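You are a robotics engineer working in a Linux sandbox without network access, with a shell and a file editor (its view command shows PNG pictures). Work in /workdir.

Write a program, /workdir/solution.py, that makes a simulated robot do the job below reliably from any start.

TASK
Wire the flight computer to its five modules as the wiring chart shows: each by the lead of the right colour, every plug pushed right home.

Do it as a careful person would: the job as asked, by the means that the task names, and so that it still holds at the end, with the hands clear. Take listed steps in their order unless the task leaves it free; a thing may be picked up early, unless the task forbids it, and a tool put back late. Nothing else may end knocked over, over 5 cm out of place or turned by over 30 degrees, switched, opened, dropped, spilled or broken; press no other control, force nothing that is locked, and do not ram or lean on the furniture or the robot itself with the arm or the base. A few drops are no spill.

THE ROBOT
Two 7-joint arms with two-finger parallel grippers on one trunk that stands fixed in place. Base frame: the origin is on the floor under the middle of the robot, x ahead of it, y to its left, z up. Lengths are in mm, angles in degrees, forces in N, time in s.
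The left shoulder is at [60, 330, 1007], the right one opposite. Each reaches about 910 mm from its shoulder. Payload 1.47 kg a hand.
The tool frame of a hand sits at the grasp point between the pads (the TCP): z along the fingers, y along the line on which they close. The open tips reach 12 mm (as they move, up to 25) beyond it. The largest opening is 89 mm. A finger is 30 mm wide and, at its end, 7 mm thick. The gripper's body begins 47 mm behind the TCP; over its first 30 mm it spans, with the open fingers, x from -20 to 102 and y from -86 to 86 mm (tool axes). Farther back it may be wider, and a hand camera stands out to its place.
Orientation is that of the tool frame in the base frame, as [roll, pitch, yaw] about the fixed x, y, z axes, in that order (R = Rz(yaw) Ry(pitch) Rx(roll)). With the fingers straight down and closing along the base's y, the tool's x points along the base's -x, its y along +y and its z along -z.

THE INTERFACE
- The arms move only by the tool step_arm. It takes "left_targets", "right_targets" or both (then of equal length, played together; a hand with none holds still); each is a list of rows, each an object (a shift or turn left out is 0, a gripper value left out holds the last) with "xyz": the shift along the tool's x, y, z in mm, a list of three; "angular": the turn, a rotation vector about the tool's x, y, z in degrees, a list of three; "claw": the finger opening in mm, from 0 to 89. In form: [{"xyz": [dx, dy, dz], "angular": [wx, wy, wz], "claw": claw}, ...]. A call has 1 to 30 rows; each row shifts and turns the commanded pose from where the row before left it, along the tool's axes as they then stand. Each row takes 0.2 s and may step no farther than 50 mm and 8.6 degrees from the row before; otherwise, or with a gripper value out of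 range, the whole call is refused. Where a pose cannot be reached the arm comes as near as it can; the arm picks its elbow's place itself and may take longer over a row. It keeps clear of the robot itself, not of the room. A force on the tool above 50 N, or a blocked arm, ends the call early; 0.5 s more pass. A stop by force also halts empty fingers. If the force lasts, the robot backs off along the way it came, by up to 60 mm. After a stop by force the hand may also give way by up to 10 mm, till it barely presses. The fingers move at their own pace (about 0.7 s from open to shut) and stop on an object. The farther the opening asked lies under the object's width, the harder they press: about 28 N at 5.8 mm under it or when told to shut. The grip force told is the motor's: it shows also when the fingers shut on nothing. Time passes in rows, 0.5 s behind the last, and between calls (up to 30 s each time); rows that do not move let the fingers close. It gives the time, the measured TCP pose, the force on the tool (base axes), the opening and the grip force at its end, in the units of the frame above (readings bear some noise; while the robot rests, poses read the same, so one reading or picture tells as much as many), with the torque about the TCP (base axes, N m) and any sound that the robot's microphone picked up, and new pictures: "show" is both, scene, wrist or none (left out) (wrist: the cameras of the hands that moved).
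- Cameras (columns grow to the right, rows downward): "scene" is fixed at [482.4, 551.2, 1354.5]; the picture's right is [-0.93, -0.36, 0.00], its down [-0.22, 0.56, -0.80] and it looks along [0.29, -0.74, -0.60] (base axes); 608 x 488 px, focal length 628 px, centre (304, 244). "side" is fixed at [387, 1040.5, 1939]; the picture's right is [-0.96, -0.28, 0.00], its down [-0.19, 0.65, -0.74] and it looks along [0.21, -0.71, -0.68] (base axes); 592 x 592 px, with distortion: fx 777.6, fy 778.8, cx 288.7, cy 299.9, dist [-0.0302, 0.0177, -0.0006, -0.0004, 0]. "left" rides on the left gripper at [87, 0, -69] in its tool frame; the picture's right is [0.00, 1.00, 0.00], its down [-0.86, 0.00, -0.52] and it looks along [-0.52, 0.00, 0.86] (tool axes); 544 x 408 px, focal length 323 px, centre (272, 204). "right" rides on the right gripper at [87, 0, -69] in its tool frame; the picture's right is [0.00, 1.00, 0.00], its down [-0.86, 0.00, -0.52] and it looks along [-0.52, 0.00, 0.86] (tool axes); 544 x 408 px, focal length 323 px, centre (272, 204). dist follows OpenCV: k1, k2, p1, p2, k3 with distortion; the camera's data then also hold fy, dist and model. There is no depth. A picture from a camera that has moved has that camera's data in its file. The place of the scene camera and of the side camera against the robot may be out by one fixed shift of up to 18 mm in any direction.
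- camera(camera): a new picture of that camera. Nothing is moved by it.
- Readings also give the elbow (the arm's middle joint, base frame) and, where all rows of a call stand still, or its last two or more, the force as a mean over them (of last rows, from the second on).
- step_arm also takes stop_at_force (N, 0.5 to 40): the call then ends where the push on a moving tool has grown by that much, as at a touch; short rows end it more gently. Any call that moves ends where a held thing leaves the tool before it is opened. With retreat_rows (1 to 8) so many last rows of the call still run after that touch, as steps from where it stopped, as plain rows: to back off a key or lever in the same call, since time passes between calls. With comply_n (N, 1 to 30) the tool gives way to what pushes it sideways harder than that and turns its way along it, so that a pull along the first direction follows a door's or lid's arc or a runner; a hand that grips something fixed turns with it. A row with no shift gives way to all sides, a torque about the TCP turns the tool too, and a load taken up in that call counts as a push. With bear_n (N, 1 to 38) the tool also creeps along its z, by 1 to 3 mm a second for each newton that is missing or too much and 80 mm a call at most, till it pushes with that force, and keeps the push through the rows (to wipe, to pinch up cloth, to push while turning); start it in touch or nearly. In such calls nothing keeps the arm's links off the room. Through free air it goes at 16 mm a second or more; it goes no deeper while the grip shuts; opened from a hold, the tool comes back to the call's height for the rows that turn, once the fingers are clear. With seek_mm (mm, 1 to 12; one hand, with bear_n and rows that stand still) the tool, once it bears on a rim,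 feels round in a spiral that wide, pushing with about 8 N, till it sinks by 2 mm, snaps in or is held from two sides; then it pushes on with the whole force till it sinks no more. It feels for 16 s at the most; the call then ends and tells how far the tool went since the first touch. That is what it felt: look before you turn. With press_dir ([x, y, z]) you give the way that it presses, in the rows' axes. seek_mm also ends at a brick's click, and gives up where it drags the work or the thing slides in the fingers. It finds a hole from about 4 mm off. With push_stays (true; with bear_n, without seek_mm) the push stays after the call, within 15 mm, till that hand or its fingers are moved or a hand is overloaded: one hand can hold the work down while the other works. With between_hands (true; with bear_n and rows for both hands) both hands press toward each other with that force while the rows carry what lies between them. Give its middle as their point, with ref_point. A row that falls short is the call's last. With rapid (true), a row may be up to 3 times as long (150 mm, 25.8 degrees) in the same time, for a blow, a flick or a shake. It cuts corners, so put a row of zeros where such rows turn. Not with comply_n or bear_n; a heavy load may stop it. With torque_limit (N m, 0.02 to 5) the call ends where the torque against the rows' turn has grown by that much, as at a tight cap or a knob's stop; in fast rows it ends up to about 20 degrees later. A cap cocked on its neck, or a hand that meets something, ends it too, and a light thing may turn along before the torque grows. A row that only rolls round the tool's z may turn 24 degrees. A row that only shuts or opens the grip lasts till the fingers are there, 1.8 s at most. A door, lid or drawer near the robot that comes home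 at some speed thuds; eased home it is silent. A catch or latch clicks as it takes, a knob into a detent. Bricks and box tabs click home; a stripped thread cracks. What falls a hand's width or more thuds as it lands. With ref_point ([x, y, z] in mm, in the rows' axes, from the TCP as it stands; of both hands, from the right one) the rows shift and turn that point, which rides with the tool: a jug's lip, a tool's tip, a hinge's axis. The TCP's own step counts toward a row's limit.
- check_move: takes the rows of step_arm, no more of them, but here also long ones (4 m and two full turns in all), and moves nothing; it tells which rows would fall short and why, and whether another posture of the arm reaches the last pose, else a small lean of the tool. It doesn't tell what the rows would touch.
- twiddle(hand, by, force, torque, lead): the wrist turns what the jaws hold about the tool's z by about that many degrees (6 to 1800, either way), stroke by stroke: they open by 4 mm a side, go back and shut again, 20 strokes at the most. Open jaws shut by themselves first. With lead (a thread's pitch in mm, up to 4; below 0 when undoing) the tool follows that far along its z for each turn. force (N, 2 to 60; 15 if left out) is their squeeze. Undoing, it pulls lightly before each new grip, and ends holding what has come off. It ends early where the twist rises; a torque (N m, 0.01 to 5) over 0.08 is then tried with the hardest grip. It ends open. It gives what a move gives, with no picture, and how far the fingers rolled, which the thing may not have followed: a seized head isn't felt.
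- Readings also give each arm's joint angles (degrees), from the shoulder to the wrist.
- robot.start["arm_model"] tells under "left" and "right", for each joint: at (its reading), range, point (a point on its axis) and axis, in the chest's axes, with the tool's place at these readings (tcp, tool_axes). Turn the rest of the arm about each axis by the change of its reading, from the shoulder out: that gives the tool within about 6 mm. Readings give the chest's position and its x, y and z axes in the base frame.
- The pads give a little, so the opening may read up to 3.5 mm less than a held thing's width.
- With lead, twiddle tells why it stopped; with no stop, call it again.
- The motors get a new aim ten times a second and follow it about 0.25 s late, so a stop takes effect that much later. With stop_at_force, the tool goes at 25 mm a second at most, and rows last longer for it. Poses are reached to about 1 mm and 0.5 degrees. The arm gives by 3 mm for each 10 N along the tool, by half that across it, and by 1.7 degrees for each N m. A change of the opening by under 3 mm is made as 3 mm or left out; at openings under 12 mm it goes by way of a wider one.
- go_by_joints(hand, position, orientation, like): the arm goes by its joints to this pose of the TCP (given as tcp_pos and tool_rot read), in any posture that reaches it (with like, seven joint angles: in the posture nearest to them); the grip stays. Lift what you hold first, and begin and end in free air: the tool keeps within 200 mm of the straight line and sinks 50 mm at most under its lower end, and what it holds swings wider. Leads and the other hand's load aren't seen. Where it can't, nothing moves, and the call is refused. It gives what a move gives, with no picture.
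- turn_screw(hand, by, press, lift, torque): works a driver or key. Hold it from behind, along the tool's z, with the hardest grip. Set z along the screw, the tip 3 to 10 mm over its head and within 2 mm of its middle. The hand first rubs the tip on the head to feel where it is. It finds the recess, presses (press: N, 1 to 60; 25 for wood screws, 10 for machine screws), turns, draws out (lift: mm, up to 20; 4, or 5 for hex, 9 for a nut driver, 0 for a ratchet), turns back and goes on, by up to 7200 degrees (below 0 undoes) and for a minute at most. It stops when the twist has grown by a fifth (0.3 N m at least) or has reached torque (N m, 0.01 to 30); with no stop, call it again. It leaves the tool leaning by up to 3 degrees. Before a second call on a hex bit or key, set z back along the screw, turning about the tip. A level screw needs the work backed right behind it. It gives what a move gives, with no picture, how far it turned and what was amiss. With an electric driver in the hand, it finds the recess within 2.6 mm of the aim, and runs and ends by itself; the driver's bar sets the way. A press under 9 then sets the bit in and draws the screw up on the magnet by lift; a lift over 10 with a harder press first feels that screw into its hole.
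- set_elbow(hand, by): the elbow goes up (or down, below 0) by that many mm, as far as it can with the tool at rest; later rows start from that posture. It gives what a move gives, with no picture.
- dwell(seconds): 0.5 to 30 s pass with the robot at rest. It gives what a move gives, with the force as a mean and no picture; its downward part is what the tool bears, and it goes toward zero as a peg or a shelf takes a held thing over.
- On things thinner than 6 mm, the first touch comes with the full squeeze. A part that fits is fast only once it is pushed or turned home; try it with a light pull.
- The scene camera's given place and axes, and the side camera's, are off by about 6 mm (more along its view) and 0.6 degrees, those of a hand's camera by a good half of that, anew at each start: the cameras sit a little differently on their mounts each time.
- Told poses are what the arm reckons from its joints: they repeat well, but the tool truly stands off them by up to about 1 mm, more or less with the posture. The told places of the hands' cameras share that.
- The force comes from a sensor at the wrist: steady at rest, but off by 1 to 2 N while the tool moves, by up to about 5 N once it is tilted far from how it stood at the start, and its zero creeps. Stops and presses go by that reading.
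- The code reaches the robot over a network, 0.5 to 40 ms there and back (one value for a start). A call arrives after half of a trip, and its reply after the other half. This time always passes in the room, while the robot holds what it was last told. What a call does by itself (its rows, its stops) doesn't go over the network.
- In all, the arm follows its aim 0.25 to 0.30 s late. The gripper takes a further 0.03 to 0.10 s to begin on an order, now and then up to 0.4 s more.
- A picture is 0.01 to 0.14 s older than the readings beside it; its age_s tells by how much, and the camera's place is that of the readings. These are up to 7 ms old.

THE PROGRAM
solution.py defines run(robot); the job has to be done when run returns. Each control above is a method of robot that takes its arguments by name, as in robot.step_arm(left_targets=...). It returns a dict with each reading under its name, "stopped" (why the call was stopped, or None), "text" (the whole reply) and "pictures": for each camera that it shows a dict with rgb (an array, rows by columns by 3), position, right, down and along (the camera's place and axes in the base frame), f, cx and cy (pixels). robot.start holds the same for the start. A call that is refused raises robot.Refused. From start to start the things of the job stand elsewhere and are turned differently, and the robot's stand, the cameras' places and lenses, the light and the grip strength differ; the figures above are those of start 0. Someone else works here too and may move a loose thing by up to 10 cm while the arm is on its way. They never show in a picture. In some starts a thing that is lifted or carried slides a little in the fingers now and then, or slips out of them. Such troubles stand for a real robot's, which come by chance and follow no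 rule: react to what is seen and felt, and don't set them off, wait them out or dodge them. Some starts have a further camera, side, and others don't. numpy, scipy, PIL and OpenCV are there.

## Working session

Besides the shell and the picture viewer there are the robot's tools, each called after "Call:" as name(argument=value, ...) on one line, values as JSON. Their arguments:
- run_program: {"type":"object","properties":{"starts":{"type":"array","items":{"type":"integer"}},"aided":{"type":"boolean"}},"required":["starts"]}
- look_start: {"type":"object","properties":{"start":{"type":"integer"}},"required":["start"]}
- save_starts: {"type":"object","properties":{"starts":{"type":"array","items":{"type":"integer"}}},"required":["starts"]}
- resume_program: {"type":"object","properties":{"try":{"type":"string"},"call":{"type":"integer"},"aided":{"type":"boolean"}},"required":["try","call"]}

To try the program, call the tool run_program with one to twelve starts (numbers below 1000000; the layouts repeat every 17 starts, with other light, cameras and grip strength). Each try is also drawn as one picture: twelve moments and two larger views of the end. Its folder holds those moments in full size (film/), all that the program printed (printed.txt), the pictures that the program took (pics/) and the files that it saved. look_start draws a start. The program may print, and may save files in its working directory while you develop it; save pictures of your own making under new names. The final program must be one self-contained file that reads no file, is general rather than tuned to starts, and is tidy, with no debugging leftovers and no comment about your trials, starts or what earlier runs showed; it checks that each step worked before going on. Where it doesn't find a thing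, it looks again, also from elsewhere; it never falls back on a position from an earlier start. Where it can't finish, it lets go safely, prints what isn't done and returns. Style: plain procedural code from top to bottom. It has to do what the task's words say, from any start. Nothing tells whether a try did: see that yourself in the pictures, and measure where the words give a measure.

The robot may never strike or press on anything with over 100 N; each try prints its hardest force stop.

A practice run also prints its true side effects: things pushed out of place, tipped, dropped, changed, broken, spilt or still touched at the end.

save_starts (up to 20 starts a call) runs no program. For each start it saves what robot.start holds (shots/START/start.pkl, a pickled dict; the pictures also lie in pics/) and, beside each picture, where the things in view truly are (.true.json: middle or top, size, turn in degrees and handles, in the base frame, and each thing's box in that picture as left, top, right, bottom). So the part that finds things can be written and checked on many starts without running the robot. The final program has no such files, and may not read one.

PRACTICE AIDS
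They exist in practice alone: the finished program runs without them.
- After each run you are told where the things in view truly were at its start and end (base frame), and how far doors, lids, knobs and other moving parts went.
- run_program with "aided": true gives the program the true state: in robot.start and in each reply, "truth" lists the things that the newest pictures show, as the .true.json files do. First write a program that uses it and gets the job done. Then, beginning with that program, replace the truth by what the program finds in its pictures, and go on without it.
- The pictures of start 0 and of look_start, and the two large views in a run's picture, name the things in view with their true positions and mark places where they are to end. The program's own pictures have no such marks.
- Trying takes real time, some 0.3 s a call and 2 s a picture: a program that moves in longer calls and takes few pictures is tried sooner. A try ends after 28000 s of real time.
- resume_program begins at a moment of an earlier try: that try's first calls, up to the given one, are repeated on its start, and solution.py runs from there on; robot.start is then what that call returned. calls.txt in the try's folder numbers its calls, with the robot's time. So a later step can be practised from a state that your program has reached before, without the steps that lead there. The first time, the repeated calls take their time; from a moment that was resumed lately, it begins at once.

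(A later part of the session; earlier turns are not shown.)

```bash
cd /workdir; sed -n 70,106p runs/049_start2023/log.txt | cut -c1-260; sed -n 322,340p runs/049_start2023/calls.txt | cut -c1-330; cat src/f_hands.py
```

```text
   shut 12.0 F [-0.7 -0.7  0.9]
   in left pic 50 off(way,side,tail) [-0.3 -0.3 -1.4] tilt 90 wanted 89
345s call 263 pic 51 yellow done 0 L front R None
   both #20 cost 60 left [ 634.2   19.4 1230.2] [ 12.  14.   3.  77.  50.  65. -72.] other [645.2 -72.3 939.7] [ 30.  28.   1. 129.  21. -47.  -9.]
   moved 0
   hangs [675.3 -59.8 921.8] off [17.4  9.1  2.6] tail [0.03, -0.06, 1.0] twist 12 awk 0.00 err [1.3 1.3 1.3] tilt 1 yaw -127.0 z [893.0, 945.0]
   relook [ 0.5 -0.1 -0.7] tail [0.03, -0.06, 1.0] share 0.94 err [1.8 1.2 0.6] tilt 1 yaw -127.0 z [893.0, 945.0]
   shut 16.8 F [-0.9 -1.1  3.4] lean 21
   in right pic 55 off(way,side,tail) [-2.1  0.2 -1.1] tilt 4 wanted 4
Trouble: the hanging plug was not taken across its thin side
382s call 292 pic 56 yellow done 0 L front R None
   both #20 cost 80 left [ 616.9   10.2 1227.7] [ 17.  11.  -0.  82.  51.  63. -72.] other [651.6 -80.4 939.7] [  10.   21.    2.  114.  103.   47. -132.]
   moved 0
   hangs [655.6 -62.6 918.7] off [-2.3  6.3 -0.5] tail [0.05, -0.06, 1.0] twist -0 awk 0.00 err [-0.5  1.5  1.2] tilt 2 yaw -127.0 z [889.0, 942.0]
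   relook [ 0.6  0.4 -0.4] tail [0.05, -0.06, 1.0] share 0.95 err [0.1 1.9 0.8] tilt 2 yaw -127.0 z [889.0, 942.0]
   shut 12.0 F [-1.  -0.5  2.3] lean 21
   in right pic 60 off(way,side,tail) [-1.9  0.2 -1.2] tilt 5 wanted 5
407s call 316 pic 61 yellow done 0 L front R rear
   both #0 cost 135 left [646.9   4.5 964.9] [ 24.  33.   3.  75.  11.  63. -54.] other [609.1 -67.3 959.1] [ 11.  34.   8. 133. -18. -70.  76.]
   in right pic 61 off(way,side,tail) [-1.  -0.3 -1.1] tilt 1 wanted 0
   seek right snap True 4.3s went [ -0.3  -1.5 -23.3] turned 2.5 open 12.0 F [-0.4 -1.3  4.5] ['h: [-0.7, -0.4, -10.0]']
425s call 328 pic 63 yellow done 1 L front R None
   both #0 cost 135 left [646.9   4.5 964.9] [ 24.  33.   3.  75.  11.  63. -54.] other [609.1 -67.3 959.1] [ 11.  34.   8. 133. -18. -70.  76.]
   !! stopped 330 go_by_joints stopped (right hand): the force on the tool passed its limit at 90 N (the readings are from after the stop); t
   !! elbow right [ 98.  69. -48. 128. 156.  -6. -73.] got [116.  94. -59. 139. 167.  14. -58.]
Trouble: a move was stopped: stopped (right hand): the force on the tool passed its limit at 90 N (the readings are from after the stop); the commanded pose is now the measured one
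445s call 341 pic 63 yellow done 1 L front R None
   both #0 cost 135 left [646.9   4.5 964.9] [ 24.  33.   3.  75.  11.  63. -54.] other [609.1 -67.3 959.1] [ 11.  34.   8. 133. -18. -70.  76.]
   in left pic 63 off(way,side,tail) [-0.3  0.  -1.4] tilt 74 wanted 75
   slid [ 0.8  0.1 -1.7] area 332 err [ 0.  -0.1  1.5] tilt 74 yaw 15.0 z [936.0, 962.0]
   both #6 cost 168 left [525.3  30.3 949.9] [ 30.  13.  -2. 106.  17.  56. -76.] other [465.2 -24.4 944.1] [ 55.  31.   1. 146.  41. -83.  74.]
   arrived True dF [ 0.1 -0.3  0. ] grip 15.5
   taken 12.0 12.0 dF [0.2 0.5 1.8]
   in right pic 65 off(way,side,tail) [ 0.4 -1.2 -2.1] tilt 74 wanted 75
467s call 362 pic 66 yellow done 1 L None R rear
   in right pic 66 off(way,side,tail) [ 1.5 -0.  -3.6] tilt 1 wanted 0
   seek right snap True 5.4s went [ -2.4  -0.7 -21.2] turned 2.8 open 12.0 F [-0.9 -0.9  3.5] ['h: [-2.5, -0.8, -15.0]']
322 417.1 s camera
323 421.4 s step_arm
324 422.3 s step_arm
325 423.5 s step_arm
326 424.6 s dwell
327 424.6 s camera
328 425.4 s step_arm
329 426.2 s step_arm
330 427.5 s go_by_joints
331 428.6 s set_elbow
332 429.4 s step_arm
333 430.6 s step_arm
334 432.4 s step_arm
335 434.0 s go_by_joints
336 435.6 s go_by_joints
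337 437.3 s go_by_joints
338 438.8 s go_by_joints
339 441.1 s go_by_joints
340 443.3 s go_by_joints


# ---------------------------------------------------------------- gripping

# A grip is three numbers: how far the fingers' middle lies behind the middle of the plug's body,
# how far the hand leans towards the cord, and how far the TCP stays short of the plug's axis.
# A plug is plugged in with the "rear" grip, across its thin side. It is held out to be taken
# that way with the "front" grip, across its wide side; across its thin side that is the "edge" grip.
# Any other grip only serves to "carry" it. One that has "failed" is given up and the lead laid down
# for a new one; where the plug is "lost" in the fingers, the lead is just put away.
GRIPS = {"front": (-19.5, 8.0, 14.0), "rear": (15.5, 21.0, 14.0)}
PICKS = [("front", -19.5, 0), ("front", -18.5, -12), ("front", -19.5, 12),
         ("carry", 0, 0), ("carry", -12, 0), ("carry", 12, 0), ("carry", 3, -15), ("carry", -3, 15),
         ("carry", 6, -30), ("carry", -6, 30)]


def grip_pose(plug, grip):
    """The tool pose for a grip that comes in along the x axis of the plug's pose."""
    (middle, axes), (behind, lean, depth) = plug, grip
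    R = frame(axes[:, 2], axes @ turn(Y, lean) @ X)
    return middle + behind * axes[:, 2] - depth * R[:, 2], R


def gripped_plug(tool, grip):
    """The pose of the plug that a tool holds with this grip, or with each of several."""
    behind, lean, depth = np.moveaxis(np.array(grip, float)[..., None], -2, 0)
    axes = tool[1] @ turn(Y, lean[..., 0]) @ frame(Z, X)
    return tool[0] + depth * tool[1][:, 2] - behind * axes[..., 2], axes


def backed_off(tool, distance):
    return tool[0] - distance * tool[1][:, 2], tool[1]


def finger_points(tool, sides, backs, length=15):
    """Points across both fingers, so far from the middle line and so far back from their ends."""
    local = [[(x, side * y, FINGER_END - back) for x in np.linspace(-length, length, 13)
              for y in sides for side in (-1, 1)] for back in backs]
    return tool[0] + np.array(local) @ tool[1].T


def headroom(tool, gap):
    """How far the hand, opened to this gap, stays above the bench and what is fixed on it."""
    rim = HAND_BALLS[:, None, :3] + HAND_BALLS[:, None, 3:] * np.vstack([np.eye(3), -np.eye(3)])
    points = np.vstack([*finger_points(tool, (4, gap / 2 + 7), (0, 15)), *(tool[0] + rim @ tool[1].T)])
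    return (points[:, 2] - ground(points)).min()


def rise(robot, hand, height=170):
    """Lift the hand straight up until it is above the cords."""
    if pose(hand)[0][2] < BENCH["top"] + height - 10:
        slide(robot, hand, np.array([*pose(hand)[0][:2], BENCH["top"] + height]))


def park(robot, hand):
    """Take the hand out of the other's way."""
    place = np.array([420, SIDE[hand] * 380, BENCH_HEIGHT + 310])
    if np.linalg.norm(pose(hand)[0] - place) > 20:
        travel(robot, hand, place, UPRIGHT, like=PARKED, stray=80)


def let_go(robot, hand):
    """Open the fingers and draw them back."""
    HELD.pop(hand, None)
    set_claw(robot, hand, max(opening(hand), 24 + opening(hand) / 3))
    slide(robot, hand, *backed_off(pose(hand), 70))


def shut_on(robot, hand, use, grip):
    """Shut the fingers, and note what they hold."""
    set_claw(robot, hand, 0)
    if opening(hand) < (2 if use == "carry" else 7):
        raise Trouble(f"the {hand} hand missed the lead")
    HELD[hand] = {"use": use, "grip": grip, "hangs": (HANG, np.eye(3)), "felt": False}


def check_holds(lead):
    """Tell from the fingers' opening whether each hand still holds its plug, and holds it squarely."""
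    for hand, hold in list(HELD.items()):
        if opening(hand) < 2:
            print(f"The {lead['colour']} lead has slipped out of the {hand} hand.")
            del HELD[hand]
        elif hold["use"] in GRIPS and not -1.2 < opening(hand) - lead["body"][hold["use"] == "front"] < 1.0:
            print(f'   !! askew {hand} {hold["use"]} {opening(hand)}')  #DBG
            hold["use"] = "carry"


def holds(hand):
    return HELD[hand]["use"] if hand in HELD else None


def confirm_hold(lead, hand):
    """Go no further unless this hand still holds its plug as it did."""
    use = holds(hand)
    check_holds(lead)
    if holds(hand) != use:
        raise Trouble(f"the plug has shifted in the {hand} hand")


def held_out(hand, place, yaw, slope):
    """The pose of a plug that this hand holds at a place, its cord rising towards the other hand's side."""
    return np.asarray(place, float), turn(Z, -SIDE[hand] * yaw) @ turn(Y, -slope) @ frame(-Z, X)


def best_for_both(hand, options):
    """Of options (cost, this hand's pose, the other hand's pose), the best one's poses and postures."""
    costs, mine, others = zip(*options)
    (q, effort), (other_q, other_effort) = postures(hand, mine, PARKED), postures(OTHER[hand], others, PARKED)
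    costs = costs + effort + other_effort + 3 * np.maximum(-arm_gap(hand, q, other_q), 0)
    best = costs.argmin()
    if not np.isfinite(costs[best]):
        raise Trouble("there is no place that both hands reach")
    print(f'   both #{best} cost {costs[best]:.0f} {hand} {mine[best][0]} {q[best].round()} other {others[best][0]} {other_q[best].round()}')  #DBG
    return mine[best], q[best], others[best], other_q[best]


# ---------------------------------------------------------------- picking a lead up

def ways_to_pick(lead, plugs, cords, views):
    """Grips that suit the lead's plugs, or pieces of its cord: cost, use, grip, pose, and the width to be held."""
    for rank, (middle, axes) in enumerate(sorted(plugs, key=lambda plug: -SIDE[lead["helper"]] * plug[0][1])):
        straight_on = plan_grid(np.arange(48.0, 61, 3), np.arange(-9.0, 10), 0) @ frame(axes[:, 2], Z).T
        straight_on += (*middle[:2], BENCH["table"] + 2)
        kinked = 1 - clutter(views, straight_on, (lead["colour"],)).any(1).mean()       # the straight end is to hang
        print(f'   kinked {kinked:.1f}')  #DBG
        for (use, behind, lean), swing in itertools.product(PICKS, (0, -8, 8, *range(30, 331, 30))):
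            plug = middle, frame(-Z + 0.05 * X, axes[:, 2]) @ turn(Z, swing)
            roll = np.degrees(np.arccos(min(abs(axes[:, 0] @ plug[1][:, 0]), 1)))
            askew = min(roll, 90 - roll) if lead["kind"] == "round" or use == "carry" else roll
            cost = 0.6 * askew + (40 + 20 * rank + abs(behind) if use == "carry" else -45 * kinked)
            yield cost, use, (behind, lean), plug, lead["body"][1]
    for cord, lean in itertools.product(cords, (0, -10, -20)):
        yield 45, "carry", (0, lean), cord, CORD


def choose_pick(lead, plugs, cords, views):
    """The best way to take the lead: hand, use, grip, the pose of what is gripped, its width, the arm's posture."""
    options = {hand: [] for hand in HANDS}
    for cost, use, (behind, lean), plug, width in ways_to_pick(lead, plugs, cords, views):
        tool = grip_pose(plug, (behind, lean, 14))
        depths = (depth for depth in np.arange(14, 30 if width == CORD else 23.6, 0.5)
                  if headroom(backed_off(tool, depth - 14), width + 14) > 1.2)
        depth = next(depths, None) if tool[1][2, 2] < -0.25 else None
        if depth is not None:
            tool = backed_off(tool, depth - 14)
            fingers = finger_points(tool, width / 2 + np.arange(4, 17, 2), (2, 5, 8, 12, 16, 20), 18)
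            blocked = clutter(views + lead["overview"], fingers).mean(1)
            again = sum(np.exp(-(np.linalg.norm(tool[0] - place) / 25) ** 2) for place in lead["tried"])
            cost += (80 * np.tanh(40 * blocked[:3].max()) + 300 * blocked.max() + 15 * (1 + tool[1][2, 2])
                     + 5 * np.clip(depth - 20.5, 0, 4) + 0.4 * abs(lean) + 70 * again)
            for hand in HANDS if use == "carry" else [lead["helper"]]:
                choice = hand, use, (behind, lean, depth), plug, width
                options[hand].append((cost + 25 * (hand != lead["helper"]), tool, choice))
    best, best_cost = None, np.inf
    for hand in HANDS:
        cheapest = sorted(options[hand], key=lambda option: option[0])[:100]
        qs, efforts = postures(hand, [tool for _, tool, _ in cheapest], PARKED) if cheapest else ([], [])
        for (cost, tool, choice), q, effort in zip(cheapest, qs, efforts):
            if cost + 0.3 * effort < best_cost and inverse(hand, *backed_off(tool, 60), q, 14)[1][0]:
                best, best_cost = (*choice, q), cost + 0.3 * effort
    if best is None:
        raise Trouble("the lead cannot be reached")
    print(f'   choice {best[0]} {best[1]} {np.array(best[2])} at {best[3][0]} width {best[4]} cost {best_cost:.0f} way {best[3][1][:, 0].round(2).tolist()} q {best[5].round()}')  #DBG
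    return best


def look_again(robot, hand, lead, views, plug):
    """One more picture from just before the plug; its pose, if it is still where it was."""
    views = views + [snapshot(robot, hand)] * 2
    scores = [colour_score(view, lead["colour"]) for view in views]
    middle, axes, _ = refine_plug(views, scores, lead, *plug, (1, 3, 15), 0.9)
    print(f'   relook {middle - plug[0]} tail {axes[:, 2].round(2).tolist()} share {shown_share(views[-1:], scores[-1:], lead, middle, axes):.2f}', truth_error(lead, middle, axes))  #DBG
    if shown_share(views[-1:], scores[-1:], lead, middle, axes) < 0.4:
        raise Trouble("the plug is no longer where it was")
    return middle, frame(plug[1][:, 0], axes[:, 2])


def pick_up(robot, lead, plugs, cords, views):
    """Take the lead off the bench, by a plug if that can be done."""
    hand, use, grip, plug, width, q = choose_pick(lead, plugs, cords, views)
    tool = grip_pose(plug, grip)
    lead["tried"].append(tool[0])
    park(robot, OTHER[hand])
    set_claw(robot, hand, width + 14)
    hover, R = backed_off(tool, 22)
    # Coming in from behind pushes aside the leads that are plugged in and arch over the bench.
    beyond = hover + bool(BENCH["spans"]) * np.interp(hover[0] - BENCH["row_x"], (25, 30, 90, 160), (0, 70, 70, 0)) * X
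    travel(robot, hand, *leaning(hand, beyond + 130 * Z, R, q))
    slide(robot, hand, *leaning(hand, beyond, R, q)[:2])
    slide(robot, hand, hover, R, pace=12)
    tool = grip_pose(plug if width == CORD else look_again(robot, hand, lead, views, plug), grip)
    short = next(d for d in np.arange(-1.5, 200, 0.25) if headroom(backed_off(tool, d), opening(hand)) > 1.2)
    tool = backed_off(tool, short)
    if short > 4 or not (advance(robot, hand, tool) or is_at(hand, tool, 3.5, 3)):
        print(f'   short {short} off {pose(hand)[0] - tool[0]} F {force(hand)}')  #DBG
        raise Trouble("there is no room for the fingers")
    if width == CORD:
        step(robot, hand, [{"xyz": [0, 0, 0.8]}] * 4, stop_at_force=3)
    shut_on(robot, hand, use, (*grip[:2], grip[2] + short))
    print(f'   shut {opening(hand)} F {force(hand)}')  #DBG
    slide(robot, hand, *leaning(hand, pose(hand)[0] + 130 * Z, tool[1], q)[:2])
    in_hand(robot, hand, lead)  #DBG
    lead["tried"].clear()
    if use == "front" and opening(hand) > 7 and abs(opening(hand) - lead["body"][1]) > 1.2:
        lead["on_edge"] += 1
        if lead["on_edge"] > 1:     # the cord keeps turning it back, so laying it down once more would not help
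            HELD[hand].update(use="edge", hangs=(HANG, turn(Z, 90)))


def lift_lead(robot, hand, tool, q):
    """Draw the lead up off the bench, and take the hand to a pose high above it without setting it swinging."""
< truncated lines 268-350 >
...anging, frame(way, Z)), GRIPS["rear"])))
    return best_for_both(hand, options)


def still_picture(robot, hand, lead):
    """A picture taken once the hanging plug has stopped swinging."""
    view = snapshot(robot, hand)
    for _ in range(25):
        call(robot, "dwell", seconds=1.0)
        before, view = view, snapshot(robot, hand)
        moved = np.abs(colour_score(view, lead["colour"]) - colour_score(before, lead["colour"])) > 1.3
        print(f'   moved {moved.sum()}')  #DBG
        if moved.sum() < 40:
            break
    return view


def inspect_hanging(robot, lead):
    """Hold the lead up and look at its free plug: the pictures, the plug's pose, the planned grip and its posture."""
    helper, hand = lead["helper"], OTHER[lead["helper"]]
    hold, hold_q, take, q = plan_hang(lead)
    near, axes = gripped_plug(take, GRIPS["rear"])
    if not is_at(helper, hold, 5, 5):
        park(robot, hand)
        lift_lead(robot, helper, hold, hold_q)
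    set_claw(robot, hand, 70)
    views, yaw = [], np.degrees(np.arctan2(axes[1, 0], axes[0, 0]))
    for side in (SIDE[hand], -SIDE[hand]):
        travel(robot, hand, *viewpoint(near + axes @ (-155, side * 75, 185), 35, yaw - side * 12), like=q)
        views.append(snapshot(robot, hand) if views else still_picture(robot, hand, lead))
    confirm_hold(lead, helper)
    plug = hanging_plug(views, lead, near, axes @ turn(Z, 90))
    if plug is None:        # a bent cord hangs shorter, so hold it lower for the next look
        offset, turned = HELD[helper]["hangs"]
        HELD[helper]["hangs"] = np.minimum(offset + 45 * Z, (np.inf, np.inf, -225)), turned
        raise Trouble("no plug is seen hanging")
    middle, seen = plug
    return views, (middle, frame(axes[:, 1], seen[:, 2]) if HELD[helper]["felt"] else seen), take, q


def note_hang(hand, middle, axes):
    """Keep where and how the free plug hangs from the one that this hand holds."""
    held, held_axes = gripped_plug(pose(hand), HELD[hand]["grip"])
    heading = frame(held_axes[:, 2], Z)
    HELD[hand]["hangs"] = heading.T @ (middle - held), heading.T @ axes


def take_hanging(robot, lead):
    """Lift the lead with the helping hand, and take the plug that hangs from it with the other."""
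    helper, hand = lead["helper"], OTHER[lead["helper"]]
    for last in (False, False, True):
        views, (middle, seen), take, q = inspect_hanging(robot, lead)
        near, axes = gripped_plug(take, GRIPS["rear"])
        way = max(ways_in(lead, seen), key=lambda way: way @ axes[:, 0])
        twist = np.degrees(np.arctan2(way @ axes[:, 1], way @ axes[:, 0]))
        print(f'   hangs {middle} off {middle - near} tail {seen[:, 2].round(2).tolist()} twist {twist:.0f} awk {awkwardness(way):.2f}', truth_error(lead, middle, seen))  #DBG
        if last or (abs(twist) < 47 and awkwardness(way) < 0.03 and np.linalg.norm(middle - near) < 70):
            break
        note_hang(helper, middle, seen)
    if abs(twist) > 60:
        raise Trouble("the hanging plug faces away")
    way = turn(seen[:, 2], -np.clip(twist, -10, 10)) @ way      # the fingers turn the plug the rest of the way
    behind, lean, depth = GRIPS["rear"]
    tilt = -np.degrees(np.arcsin(way[2]))
    grips = [(behind - 4, np.clip(np.clip(lean + tilt, 8, 25) - tilt, 15, 31) + more, depth) for more in (0, 7, 14)]
    poses = [backed_off(grip_pose((middle, frame(way, seen[:, 2])), grip), 50) for grip in grips]
    qs, efforts = postures(hand, poses, q)
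    best = (efforts + (0, 40, 80)).argmin()
    grip, q = grips[best], qs[best]
    set_claw(robot, hand, lead["body"][1] + 18)
    travel(robot, hand, *poses[best], like=q)
    middle, seen = look_again(robot, hand, lead, views, (middle, seen))
    if not advance(robot, hand, grip_pose((middle, frame(way, seen[:, 2])), grip)):
        raise Trouble("the hand did not get to the hanging plug")
    shut_on(robot, hand, "rear", grip)
    print(f'   shut {opening(hand)} F {force(hand)} lean {grip[1]:.0f}')  #DBG
    in_hand(robot, hand, lead)  #DBG
    if opening(hand) > lead["body"][0] + 1:     # the fingers tell better than the pictures which way it faces
        cornerwise = abs(opening(hand) - lead["body"][1]) > 1.2
        note_hang(helper, middle, frame(way, seen[:, 2]) @ turn(Z, 45 * cornerwise))
        HELD[helper]["felt"] = True
        del HELD[hand]
        raise Trouble("the hanging plug was not taken across its thin side")
    travel(robot, hand, pose(hand)[0] + 10 * Z, take[1], like=q, stray=15)


def hang_again(robot, lead):
    """Bring the plug that is held badly back under the helping hand, and let it hang again."""
    helper, hand = lead["helper"], OTHER[lead["helper"]]
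    hold, _, take, _ = plan_hang(lead)
    if not is_at(helper, hold, 5, 5):
        slide_hands(robot, {name: (pose(name)[0] + 100 * Z, pose(name)[1]) for name in HANDS})
        slide_hands(robot, {hand: (take[0] + 60 * Z, take[1]), helper: hold}, pace=15)
    let_go(robot, hand)


def taking_grip(lead, giver):
    """The grip with which the other hand takes the held plug so that their fingers pass, and what it is good for."""
    use, theirs = "rear" if giver == lead["helper"] else "front", HELD[giver]["grip"][0]
    behind, lean, depth = GRIPS[use]
    aim = max(behind, theirs + 35) if use == "rear" else min(behind, theirs - 35)
    return use if abs(aim - behind) < 6.5 else "carry", (aim, lean, depth)


def plan_pass(lead, giver, before_row):
    """Where a plug is held out, and where the other hand makes ready to take it: their poses and postures.

    Behind the row it shows well against the bench. Before the row, a cord that is
    plugged in at its other end bends away from the hand that comes from the side.
    """
    helper, taker, options = lead["helper"], OTHER[giver], []
    grips = {giver: HELD[giver]["grip"], taker: taking_grip(lead, giver)[1]}
    stands = ((-60, 85), (-60, 95), (-35, 95), (-10, 100)) if before_row else ((70, 75), (45, 75), (70, 55), (45, 55))
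    for (rank, (x, yaw)), (y, z), slope in itertools.product(enumerate(stands), ((220, 180), (245, 165)), (15, 30)):
        place = (lead["done"] + lead["sockets"])[0]["at"] + (x, SIDE[helper] * y, z)
        middle, axes = held_out(helper, place, yaw + 10 * (lead["snags"] % 3), slope)
        tools = {hand: grip_pose((middle, axes @ turn(Z, SIDE[helper] * 90 * (hand != helper))), grips[hand])
                 for hand in HANDS}
        options.append((2 * slope + 8 * rank + y / 4, tools[giver], backed_off(tools[taker], 45)))
    return best_for_both(giver, options)


def grip_seen(view, lead, hand):
    """The grip that a picture from the side shows this hand to have; a plug can slide or swing between the pads."""
    tool, grip = pose(hand), np.array(HELD[hand]["grip"])
    score, hidden = colour_score(view, lead["colour"]), np.zeros(view["rgb"].shape[:2], np.uint8)
    for corners in finger_boxes(tool, opening(hand), np.sign((sight_line(view, 0j)[0] - tool[0]) @ tool[1][:, 1])):
        paint(hidden, view, corners, 1)
    paint(hidden, view, box_corners(tool[0] - 105 * tool[1][:, 2], (50, 96, 108), tool[1]), 2)     # its white shell
    score[(hidden > 0) & (score < 0.5) | (hidden > 1) & (lead["colour"] == "white")] = 0
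    roll = turn(Z, 90 * (opening(hand) < np.mean(lead["body"][:2])))

    def fit(grips, blur=0.9):
        middles, axes = gripped_plug(tool, grips)
        area = outline_score([view], [blurred(view, score, tool[0], blur)], lead, middles, axes @ roll, 2.2 * blur)
        beyond_pads = np.maximum(np.abs(grips - (0, 0, 12)) - (26, 180, 15), 0).sum(1)
        return area - np.abs(grips - grip) @ (1, 0.6, 1) - 50 * beyond_pads

    tries = grip + list(itertools.product(range(-28, 29, 4), range(-75, 76, 15), range(-16, 17, 4)))
    seen, area = search(fit, tries[fit(tries, 1.6).argmax()], (2, 6, 2), 8, 100)
    print(f'   slid {seen - grip} area {area:.0f}', truth_error(lead, *gripped_plug(tool, seen)))  #DBG
    return np.where((np.abs(seen - grip) > (3.5, 8, 3.5)) & (area > 60), seen, grip)


def inspect_held(robot, lead, giver):
    """Show the held plug to the other hand's camera, and note how it lies in the fingers."""
    taker, from_above = OTHER[giver], giver != lead["helper"]
    show, show_q, ready, _ = plan_pass(lead, giver, from_above and bool(lead["done"]))
    if not is_at(giver, show, 5, 3):
        rise(robot, giver)
        travel(robot, giver, *show, like=show_q, stray=30)
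    slanting = viewpoint(show[0] + (-150, SIDE[taker] * 70, 158), 30, SIDE[giver] * 15)
    set_claw(robot, taker, lead["body"][1] + 18)
    travel(robot, taker, *(backed_off(ready, 25) if from_above else slanting))
    confirm_hold(lead, giver)
    in_hand(robot, giver, lead, taker)  #DBG
    behind, lean, depth = grip_seen(snapshot(robot, taker), lead, giver)
    clear = np.clip(lean, 10, 45) if from_above else np.clip(lean, -60, 12)     # of the other hand's fingers
    if abs(lean - clear) > 20 or opening(giver) < 5:
        HELD[giver]["use"] = "lost"
        raise Trouble(f"the plug cannot be taken from the {giver} hand")
    HELD[giver]["grip"] = behind, clear, depth


def pass_plug(robot, giver, lead):
    """Let the other hand take the held plug by its free end, from a quarter turn further round."""
    inspect_held(robot, lead, giver)
    taker, (use, grip) = OTHER[giver], taking_grip(lead, giver)
    give, give_q, ready, ready_q = plan_pass(lead, giver, bool(lead["done"]))
    for hand, tool, q in ((taker, ready, ready_q), (giver, give, give_q)):
        if not is_at(hand, tool, 1, 1):
            travel(robot, hand, *tool, like=q, stray=20)
    confirm_hold(lead, giver)
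    call(robot, "camera", camera="scene")  #DBG
    take, free = backed_off(ready, -45), force(taker)
    arrived = advance(robot, taker, take)
    print(f'   arrived {arrived} dF {force(taker) - free} grip {grip[0]:.1f}')  #DBG
    if arrived:
        shut_on(robot, taker, use, grip)
    print(f'   taken {opening(taker)} {opening(giver)} dF {force(taker) - free}')  #DBG
    call(robot, "camera", camera="scene")  #DBG
    if not arrived or (force(taker) - free) @ take[1][:, 0] > 4:
        HELD.pop(taker, None)
        lead["snags"] += 1
        raise Trouble(f"the cord is in the way of the {taker} hand")
    let_go(robot, giver)
    in_hand(robot, taker, lead)  #DBG
    park(robot, giver)
    check_holds(lead)
    if holds(taker) not in GRIPS:
        raise Trouble(f"the {taker} hand does not hold the plug well")


# ---------------------------------------------------------------- plugging

def grip_at(socket, hand, height, grip):
    """The tool pose that holds a plug so high above its seat; the hand cannot be turned quite level there."""
    axes = BENCH["axes"] @ turn(Y, max(18 - grip[1], 0))
    return grip_pose((socket.get(hand, socket["at"]) + (height - 10) * Z + 23.5 * axes[:, 2], axes), grip)


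def push_home(robot, hand, R):
    """Feel the plug into the socket under it and push; whether it was heard to snap in."""
    down, start, accidents = (R.T @ -Z).tolist(), pose(hand)[0], len(POPS)
    t0 = NOW['time']  #DBG
    heard = step(robot, hand, [{}] * 3, bear_n=27, seek_mm=4, press_dir=down)["text"]
    print(f"   seek {hand} snap {'snap' in heard} {NOW['time'] - t0:.1f}s went {pose(hand)[0] - start} turned {angle_between(pose(hand)[1], R):.1f} open {opening(hand)} F {force(hand)}", [l[-22:] for l in heard.split('\n') if 'went' in l])  #DBG
    if "snap" not in heard:     # a short tip can be in the socket without that being felt
        step(robot, hand, [{"xyz": (R.T @ ((start - pose(hand)[0]) * (1, 1, 0)) / 4).tolist()}] * 3)
        heard = step(robot, hand, [{}] * 10, bear_n=27, comply_n=4, press_dir=down)["text"]
        print(f"   !! push snap {'snap' in heard} went {pose(hand)[0] - start} F {force(hand)}")  #DBG
    del POPS[accidents:]
    return "snap" in heard


def plug_in(robot, lead, socket):
    """Bring the held plug over the socket and plug it in."""
    hand, helper = OTHER[lead["helper"]], lead["helper"]
    (start, R), ahead = grip_at(socket, hand, lead["tip"] + 9, HELD[hand]["grip"]), BENCH["axes"][:, 0]
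    spanned = any(min(ys) < socket["at"][1] < max(ys) for ys in BENCH["spans"])
    side = (-40 if spanned and not socket.get("draped") else 20) * ahead      # from the front, an arch is pushed aside
    waiting = plan_pass(lead, helper, False)[0] if helper in HELD else None
    for height, lift in ((110, 110), (20, 0)):
        slide_hands(robot, {hand: (start + side + height * Z, R)}
                    | ({helper: (waiting[0] + lift * Z, waiting[1])} if waiting else {}))
    slide(robot, hand, start + 7 * Z, R)
    advance(robot, hand, (start, R))
    confirm_hold(lead, hand)
    in_hand(robot, hand, lead)  #DBG
    if not push_home(robot, hand, R):
        HELD[hand]["use"] = "carry"
        slide(robot, hand, np.array([*pose(hand)[0][:2], start[2] + 40]), pace=8)
        raise Trouble("the plug did not snap in")
    lead["done"].append(socket)
    let_go(robot, hand)
    snapshot(robot, hand)  #DBG
    rise(robot, hand)


def put_away(robot, hand):
    """Lower what the hand holds over the bench behind the sockets, and let it go."""
    rise(robot, hand)
    tool = np.array([BENCH["row_x"] + 80, *pose(hand)[0][1:]]), pose(hand)[1]
    advance(robot, hand, tool)
    advance(robot, hand, (pose(hand)[0] - max(headroom(pose(hand), 30) - 50, 0) * Z, tool[1]))
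    let_go(robot, hand)
    rise(robot, hand)
    park(robot, hand)


def grip_seated(robot, lead, socket):
    """Give the plug in this socket the rear grip; from then on it does not count as plugged in."""
    hand = OTHER[lead["helper"]]
    tool = grip_at(socket, hand, 0, GRIPS["rear"])
    park(robot, lead["helper"])
    set_claw(robot, hand, lead["body"][0] + 14)
    travel(robot, hand, backed_off(tool, 70)[0] + 130 * Z, tool[1], like=postures(hand, [tool])[0][0])
    slide(robot, hand, *backed_off(tool, 70))
    if not advance(robot, hand, tool):
        raise Trouble("the hand did not get to the plug in its socket")
    lead["done"] = [other for other in lead["done"] if other is not socket]
    shut_on(robot, hand, "rear", GRIPS["rear"])
    return hand


def unplug(robot, lead):
    """Take hold of the lead again by the plug that is in a socket, and draw that out."""
    hand, accidents = grip_seated(robot, lead, lead["done"][0]), len(POPS)
    slide(robot, hand, pose(hand)[0] + 25 * Z, pace=4)
    del POPS[accidents:]
    rise(robot, hand)


def press_home(robot, lead, socket):
    """Feel whether a plug is still in its socket, and push it home once more."""
    hand = grip_seated(robot, lead, socket)
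    z0 = pose(hand)[0]  #DBG
    step(robot, hand, [{}] * 8, bear_n=27, comply_n=4, press_dir=(pose(hand)[1].T @ -Z).tolist())
    print(f"   !! pressed {lead['colour']} went {pose(hand)[0] - z0} snap {'snap' in NOW['text']}")  #DBG
    lead["done"].append(socket)
    let_go(robot, hand)
    rise(robot, hand)
```

```bash
cd /workdir; cat src/g_job.py; cat src/a_base.py | sed -n 1,81p
```

```text
# ---------------------------------------------------------------- the job

def look_from(robot, hand, eye, pitch, yaw=0.0):
    travel(robot, hand, *viewpoint(eye, pitch, yaw))
    return snapshot(robot, hand)


def look_at_row(robot, shift):
    """Two pictures that show the whole row of sockets."""
    for hand in sorted(HANDS, key=lambda hand: abs(pose(hand)[0][1])):
        park(robot, hand)
        set_claw(robot, hand, 89)
    views = []
    for hand in HANDS:
        eye = 770 - abs(shift) / 2, SIDE[hand] * 160 - 100 + shift, BENCH_HEIGHT + 320
        views.append(look_from(robot, hand, eye, -CAMERA_TILT))
    park(robot, "right")
    return views


def place_in_order(lead):
    """Short arches go first; but a cord with much slack falls in a loop over other sockets, so it goes last."""
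    span = abs(lead["sockets"][0]["at"][1] - lead["sockets"][1]["at"][1])
    return span < 110, span


def survey_bench(robot, shift):
    """Find the sockets and read the chart; the leads, each with its colour, kind and two sockets."""
    wide = look_at_row(robot, shift)
    for view in wide:
        calibrate([view])
        learn_bench_tone(view)
    rough, close = rough_sockets(wide), []
    for hand, view, ends in zip(HANDS, wide, ((0, 5), (3, 9))):
        first, last = (SIDE[hand] * max(SIDE[hand] * y, -120) for y in (rough[ends[0]][1] - 20, rough[ends[1]][1] + 20))
        for y in np.linspace(first, last, 4) + shift / 3:
            close.append(look_from(robot, hand, (rough[4][0] + 87, y, rough[4][2] + 150), -CAMERA_TILT))
        calibrate([view, *close[-4:]])
        if hand == "left":
            park(robot, hand)
    computer, modules = sort_sockets(measure_sockets(rough, wide, close))
    note_bench(computer, modules)
    BENCH["empty"] = shift, wide
    eye = BENCH["row_x"] + 20, np.mean(BENCH["row_y"]) - 100 + shift, BENCH["table"] + 410
    chart = read_chart(look_from(robot, "right", eye, 42, 10), modules)
    if any(socket["kind"] != modules[module]["kind"] for socket, (_, module) in zip(computer, chart)):
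        raise Trouble("the chart joins sockets of different kinds")
    leads = [dict(KINDS[socket["kind"]], kind=socket["kind"], colour=colour, sockets=[modules[module], socket],
                  helper="left" if modules[module]["at"][1] < socket["at"][1] else "right",
                  done=[], tried=[], searches=0, snags=0, on_edge=0)
             for socket, (colour, module) in zip(computer, chart)]
    return sorted(leads, key=place_in_order)


def look_over_bench(robot, shift):
    """Pictures of the whole bench from above."""
    views = []
    for hand in HANDS:
        park(robot, OTHER[hand])
        set_claw(robot, hand, 89)
        eye = BENCH["row_x"] + 90 - abs(shift), np.mean(BENCH["row_y"]) + SIDE[hand] * 150 + shift, BENCH["table"] + 390
        views.append(look_from(robot, hand, eye, 0))
    return views


def find_lead(robot, lead):
    """The poses of the lead's loose plugs and of pieces of its cord, and the close pictures that show them."""
    count, lead["searches"] = lead["searches"], lead["searches"] + 1
    xs, ys = np.arange(*BENCH["x"], 3), np.arange(*BENCH["y"], 3)
    lead["overview"] = look_over_bench(robot, SHIFTS[count % len(SHIFTS)])
    places = [middle for middle, _ in loose_plugs(lead["overview"], lead, xs, ys)]
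    if not places or count % 4 == 3:        # go by the cord instead
        grid = plan_grid(xs, ys, BENCH["table"] + 2)
        cord = grid[clutter(lead["overview"], grid, (lead["colour"],)) & (ground(grid) < BENCH["table"] + 1)]
        places = sorted(cord, key=lambda place: abs(place[0] - BENCH["row_x"] - 130))[:1] or places
    if not places:
        raise Trouble("the lead is not in sight")
    first = min(places, key=lambda place: abs(place[0] - BENCH["row_x"] - 110)
                + 300 * any(np.linalg.norm(place - tried) < 45 for tried in lead["tried"]))
    near = np.mean([place for place in places if np.linalg.norm(place - first) < 80], 0)
    hand = "left" if near[1] > -60 else "right"
    park(robot, OTHER[hand])
    height = BENCH["table"] + (310 if BENCH["spans"] and near[0] < BENCH["row_x"] + 140 else 275)     # over the arches
    views = [look_from(robot, hand, (near[0] - 25, near[1] + offset, height), 0) for offset in (-90, 90)]
    plugs = loose_plugs(views, lead, near[0] + np.arange(-60, 61, 2.5), near[1] + np.arange(-70, 71, 2.5))
    for m, A in plugs: print(f'   seen {m} tail {A[:, 2].round(2).tolist()} thin {A[:, 0].round(2).tolist()}', truth_error(lead, m, A))  #DBG
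    return plugs, cord_pieces(views, lead, [middle for middle, _ in plugs] or [near]), views


def note_low_cords(robot, lead):
    """Note before which of the lead's sockets a cord hangs so low that the plug's tip would sweep it along."""
    hand, y = OTHER[lead["helper"]], np.mean([socket["at"][1] for socket in lead["sockets"]])
    park(robot, lead["helper"])
    set_claw(robot, hand, 89)
    views = [look_from(robot, hand, (BENCH["row_x"] + x, y, BENCH["table"] + 360), pitch)
             for x, pitch in ((-70, 0), (80, -25))]
    way_in = np.concatenate([plan_grid(np.arange(-46, -9, 2), np.arange(-4, 5, 4), z) for z in range(6, 47, 2)])
    for socket in lead["sockets"]:
        socket["draped"] = np.all([clutter([view], socket["at"] + way_in) for view in views], 0).sum() > 12
        print(f"   !! draped {lead['colour']} pic {_N[0] - 2} {socket['at']}", np.all([clutter([view], socket["at"] + way_in) for view in views], 0).sum())  #DBG


def work_on(robot, lead):
    """Take the next step with this lead, going by what is plugged in and what the hands hold."""
    helper, plugger = lead["helper"], OTHER[lead["helper"]]
    state = holds(helper), holds(plugger)
    if state[0] == "edge":      # good enough to hang the lead from, but not to hand the plug on
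        state = "lost" if lead["done"] else "front", state[1]
    if "lost" in state:
        put_away(robot, plugger if plugger in HELD else helper)
    elif lead["done"]:
        if state[1] == "rear":
            plug_in(robot, lead, next(socket for socket in lead["sockets"] if socket is not lead["done"][0]))
        elif HELD:
            pass_plug(robot, plugger if state[1] else helper, lead)
        else:
            unplug(robot, lead)
    elif not HELD:
        pick_up(robot, lead, *find_lead(robot, lead))
    elif state == ("front", None):
        take_hanging(robot, lead)
    elif state == ("front", "rear"):
        plug_in(robot, lead, lead["sockets"][0])
    elif state == (None, "rear"):
        pass_plug(robot, plugger, lead)
    elif len(HELD) == 2:
        hang_again(robot, lead)
    else:
        lay_down(robot, helper if helper in HELD else plugger, lead)


def clear_idle_hands(robot):
    """Take the hands that hold nothing away from the bench."""
    for hand in HANDS:
        if hand not in HELD and pose(hand)[0][0] > BENCH["row_x"] - 150:
            let_go(robot, hand)
            rise(robot, hand)
            park(robot, hand)


def attempt(robot, work, *arguments):
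    """What a step gives, or None where it did not work out."""
    try:
        return work(robot, *arguments) or True
    except (Trouble, robot.Refused) as trouble:
        print(f"Trouble: {trouble}")
        return None


def empty_hands(robot):
    """Lay down whatever is still held."""
    for hand in list(HELD):
        if not attempt(robot, put_away, hand) and hand in HELD:
            attempt(robot, let_go, hand)


def wire_lead(robot, lead):
    """Work on a lead until both its plugs are home; where steps keep failing, begin it afresh or leave it."""
    troubles = 0
    if BENCH["spans"]:
        attempt(robot, note_low_cords, lead)
    for _ in range(30):
        print(f"{NOW['time']:.0f}s call {CALLS[0]} pic {_N[0]} {lead['colour']} done {len(lead['done'])} L {holds('left')} R {holds('right')}")  #DBG
        stage = len(lead["done"]), bool(HELD)
        if not attempt(robot, work_on, lead):
            troubles += 1
            attempt(robot, clear_idle_hands)
        check_holds(lead)
        troubles *= stage == (len(lead["done"]), bool(HELD))
        if len(lead["done"]) == 2 or troubles > (8 if HELD else 4) or len(BLOCKS) > 3:
            break
        for hold in HELD.values() if troubles > 3 + len(lead["done"]) else ():
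            hold["use"] = "lost" if troubles > 5 or lead["done"] else "failed"
    empty_hands(robot)
    if len(lead["done"]) == 2:
        BENCH["spans"].append([socket["at"][1] for socket in lead["done"]])


def check_sockets(robot, leads):
    """Look for sockets that are empty again; if other plugs may have been pulled loose, press them all home."""
    shift, before = BENCH["empty"]
    pairs = list(zip(before, look_at_row(robot, shift)))
    expected = sum(len(lead["done"]) for lead in leads) - len(POPS)
    POPS.clear()
    for lead in leads:
        lead["done"] = [socket for socket in lead["done"] if not any(looks_empty(socket, *pair) for pair in pairs)]
    if BLOCKS or sum(len(lead["done"]) for lead in leads) > expected:
        for lead, socket in [(lead, socket) for lead in leads for socket in lead["done"]]:
            if not attempt(robot, press_home, lead, socket):
                HELD.clear()
                attempt(robot, clear_idle_hands)


def run(robot):
    """Wire the leads one by one, and go over them again until the sockets are seen to be full."""
    NOW.update(robot.start)
    load_arms(robot.start)
    leads = next(filter(None, (attempt(robot, survey_bench, shift) for shift in SHIFTS)), [])
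    for _ in range(4):
        unfinished = [lead for lead in leads if len(lead["done"]) < 2]
        for lead in unfinished:
            if len(BLOCKS) <= 3:
                wire_lead(robot, lead)
        if (unfinished or POPS) and len(BLOCKS) <= 3:
            attempt(robot, check_sockets, leads)
    for hand in HANDS:
        attempt(robot, park, hand)
    if not leads:
        print("Not done: the sockets or the chart could not be made out, so nothing is wired.")
    for lead in leads:
        print(f"{'Done' if len(lead['done']) == 2 else 'Not done'}: the {lead['colour']} lead, "
              f"with {len(lead['done'])} of its 2 plugs home.")
    report(robot)  #DBG
"""Wire the flight computer to its five modules as the chart on the wall shows.

The hand cameras find the ten sockets and read the chart. Then, for each lead, a helping
hand picks one plug up and lifts it until the other hangs free. The other hand takes that
plug and pushes it into the module, is handed the first, and pushes it into the computer.

Lengths are in mm, angles in degrees. A pose is a point and a 3 x 3 matrix whose
columns are the axes. A plug's pose is the middle of its body, with z towards the cord.
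"""
import itertools

import cv2
import numpy as np
from scipy import ndimage
from scipy.spatial.transform import Rotation

X, Y, Z = np.eye(3)
HANDS = ("left", "right")
OTHER = {"left": "right", "right": "left"}
SIDE = {"left": 1, "right": -1}
UPRIGHT = np.diag([1.0, -1.0, -1.0])    # fingers down, camera on the far side
CAMERA = np.array([86.8, 0.0, -69.2])   # the hand camera in the tool frame
CAMERA_TILT = 31.1
FINGER_END = 24.5                       # how far the shut fingers reach beyond the TCP
BENCH_HEIGHT = 740.0                    # where the search for the bench top begins
MODULE_HEIGHT = 29.0
BENCH_DEPTH = 335.0                     # from the row of sockets to the wall
HANG = np.array([63.0, 0.0, -315.0])    # where a lead's free plug hangs, roughly, from the one that is held
CORD = 3.4                              # the thickness of a cord
SHIFTS = (0, 45, -45)                   # by how much the viewpoints are moved for a second and a third look
PARKED = np.array([0.0, 0, 0, 110, 0, 70, 0])       # an arm's joints, roughly, while it waits

# The kinds of plug: the body's measures (thin, wide, long) and the length of the metal tip.
KINDS = {"round": {"body": (12, 12, 27), "tip": 14}, "square": {"body": (13, 15.5, 27), "tip": 13},
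         "flat": {"body": (10, 17, 27), "tip": 9}}
MOUTHS = {(4.4, 4.4): "round", (6.4, 6.4): "round", (13, 9): "square", (13, 5.6): "flat"}

NOW = {}        # the newest readings
ARMS = {}       # the arms' geometry
BENCH = {}      # what has been measured of the bench
POPS = []       # the times at which a plug was heard to come out by accident
BLOCKS = []     # the times at which an arm was blocked
HELD = {}       # for each hand that holds a lead: what its grip is good for, the grip, and how the lead hangs


# ---------------------------------------------------------------- geometry

def unit(v):
    v = np.asarray(v, float)
    return v / np.linalg.norm(v, axis=-1, keepdims=True)


def turn(axis, degrees):
    return Rotation.from_rotvec(np.multiply.outer(degrees, unit(axis)), degrees=True).as_matrix()


def angle_between(R0, R1):
    return np.degrees(Rotation.from_matrix(R0.T @ R1).magnitude())


def frame(x, z):
    """Axes with this z, and with x as near to the given one as can be."""
    z = unit(z)
    y = unit(np.cross(z, x))
    return np.column_stack([np.cross(y, z), y, z])


def search(score, start, spread, rounds, count):
    """The parameters with the best score, by drawing ever closer round the best draws."""
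    random = np.random.default_rng(0)
    middle, mix = np.array(start, float), np.diag(np.asarray(spread, float))
    best, best_score = middle, -np.inf
    for _ in range(rounds):
        draws = middle + random.standard_normal((count, len(middle))) @ mix.T
        draws[0], draws[1] = middle, best
        scores = score(draws)
        order = np.argsort(-scores)[:max(count // 8, 12)]
        best, best_score, middle = draws[order[0]], scores[order[0]], draws[order].mean(0)
        mix = np.linalg.cholesky(0.8 * np.cov(draws[order].T) + 0.25 * mix @ mix.T)
    return best, best_score
```

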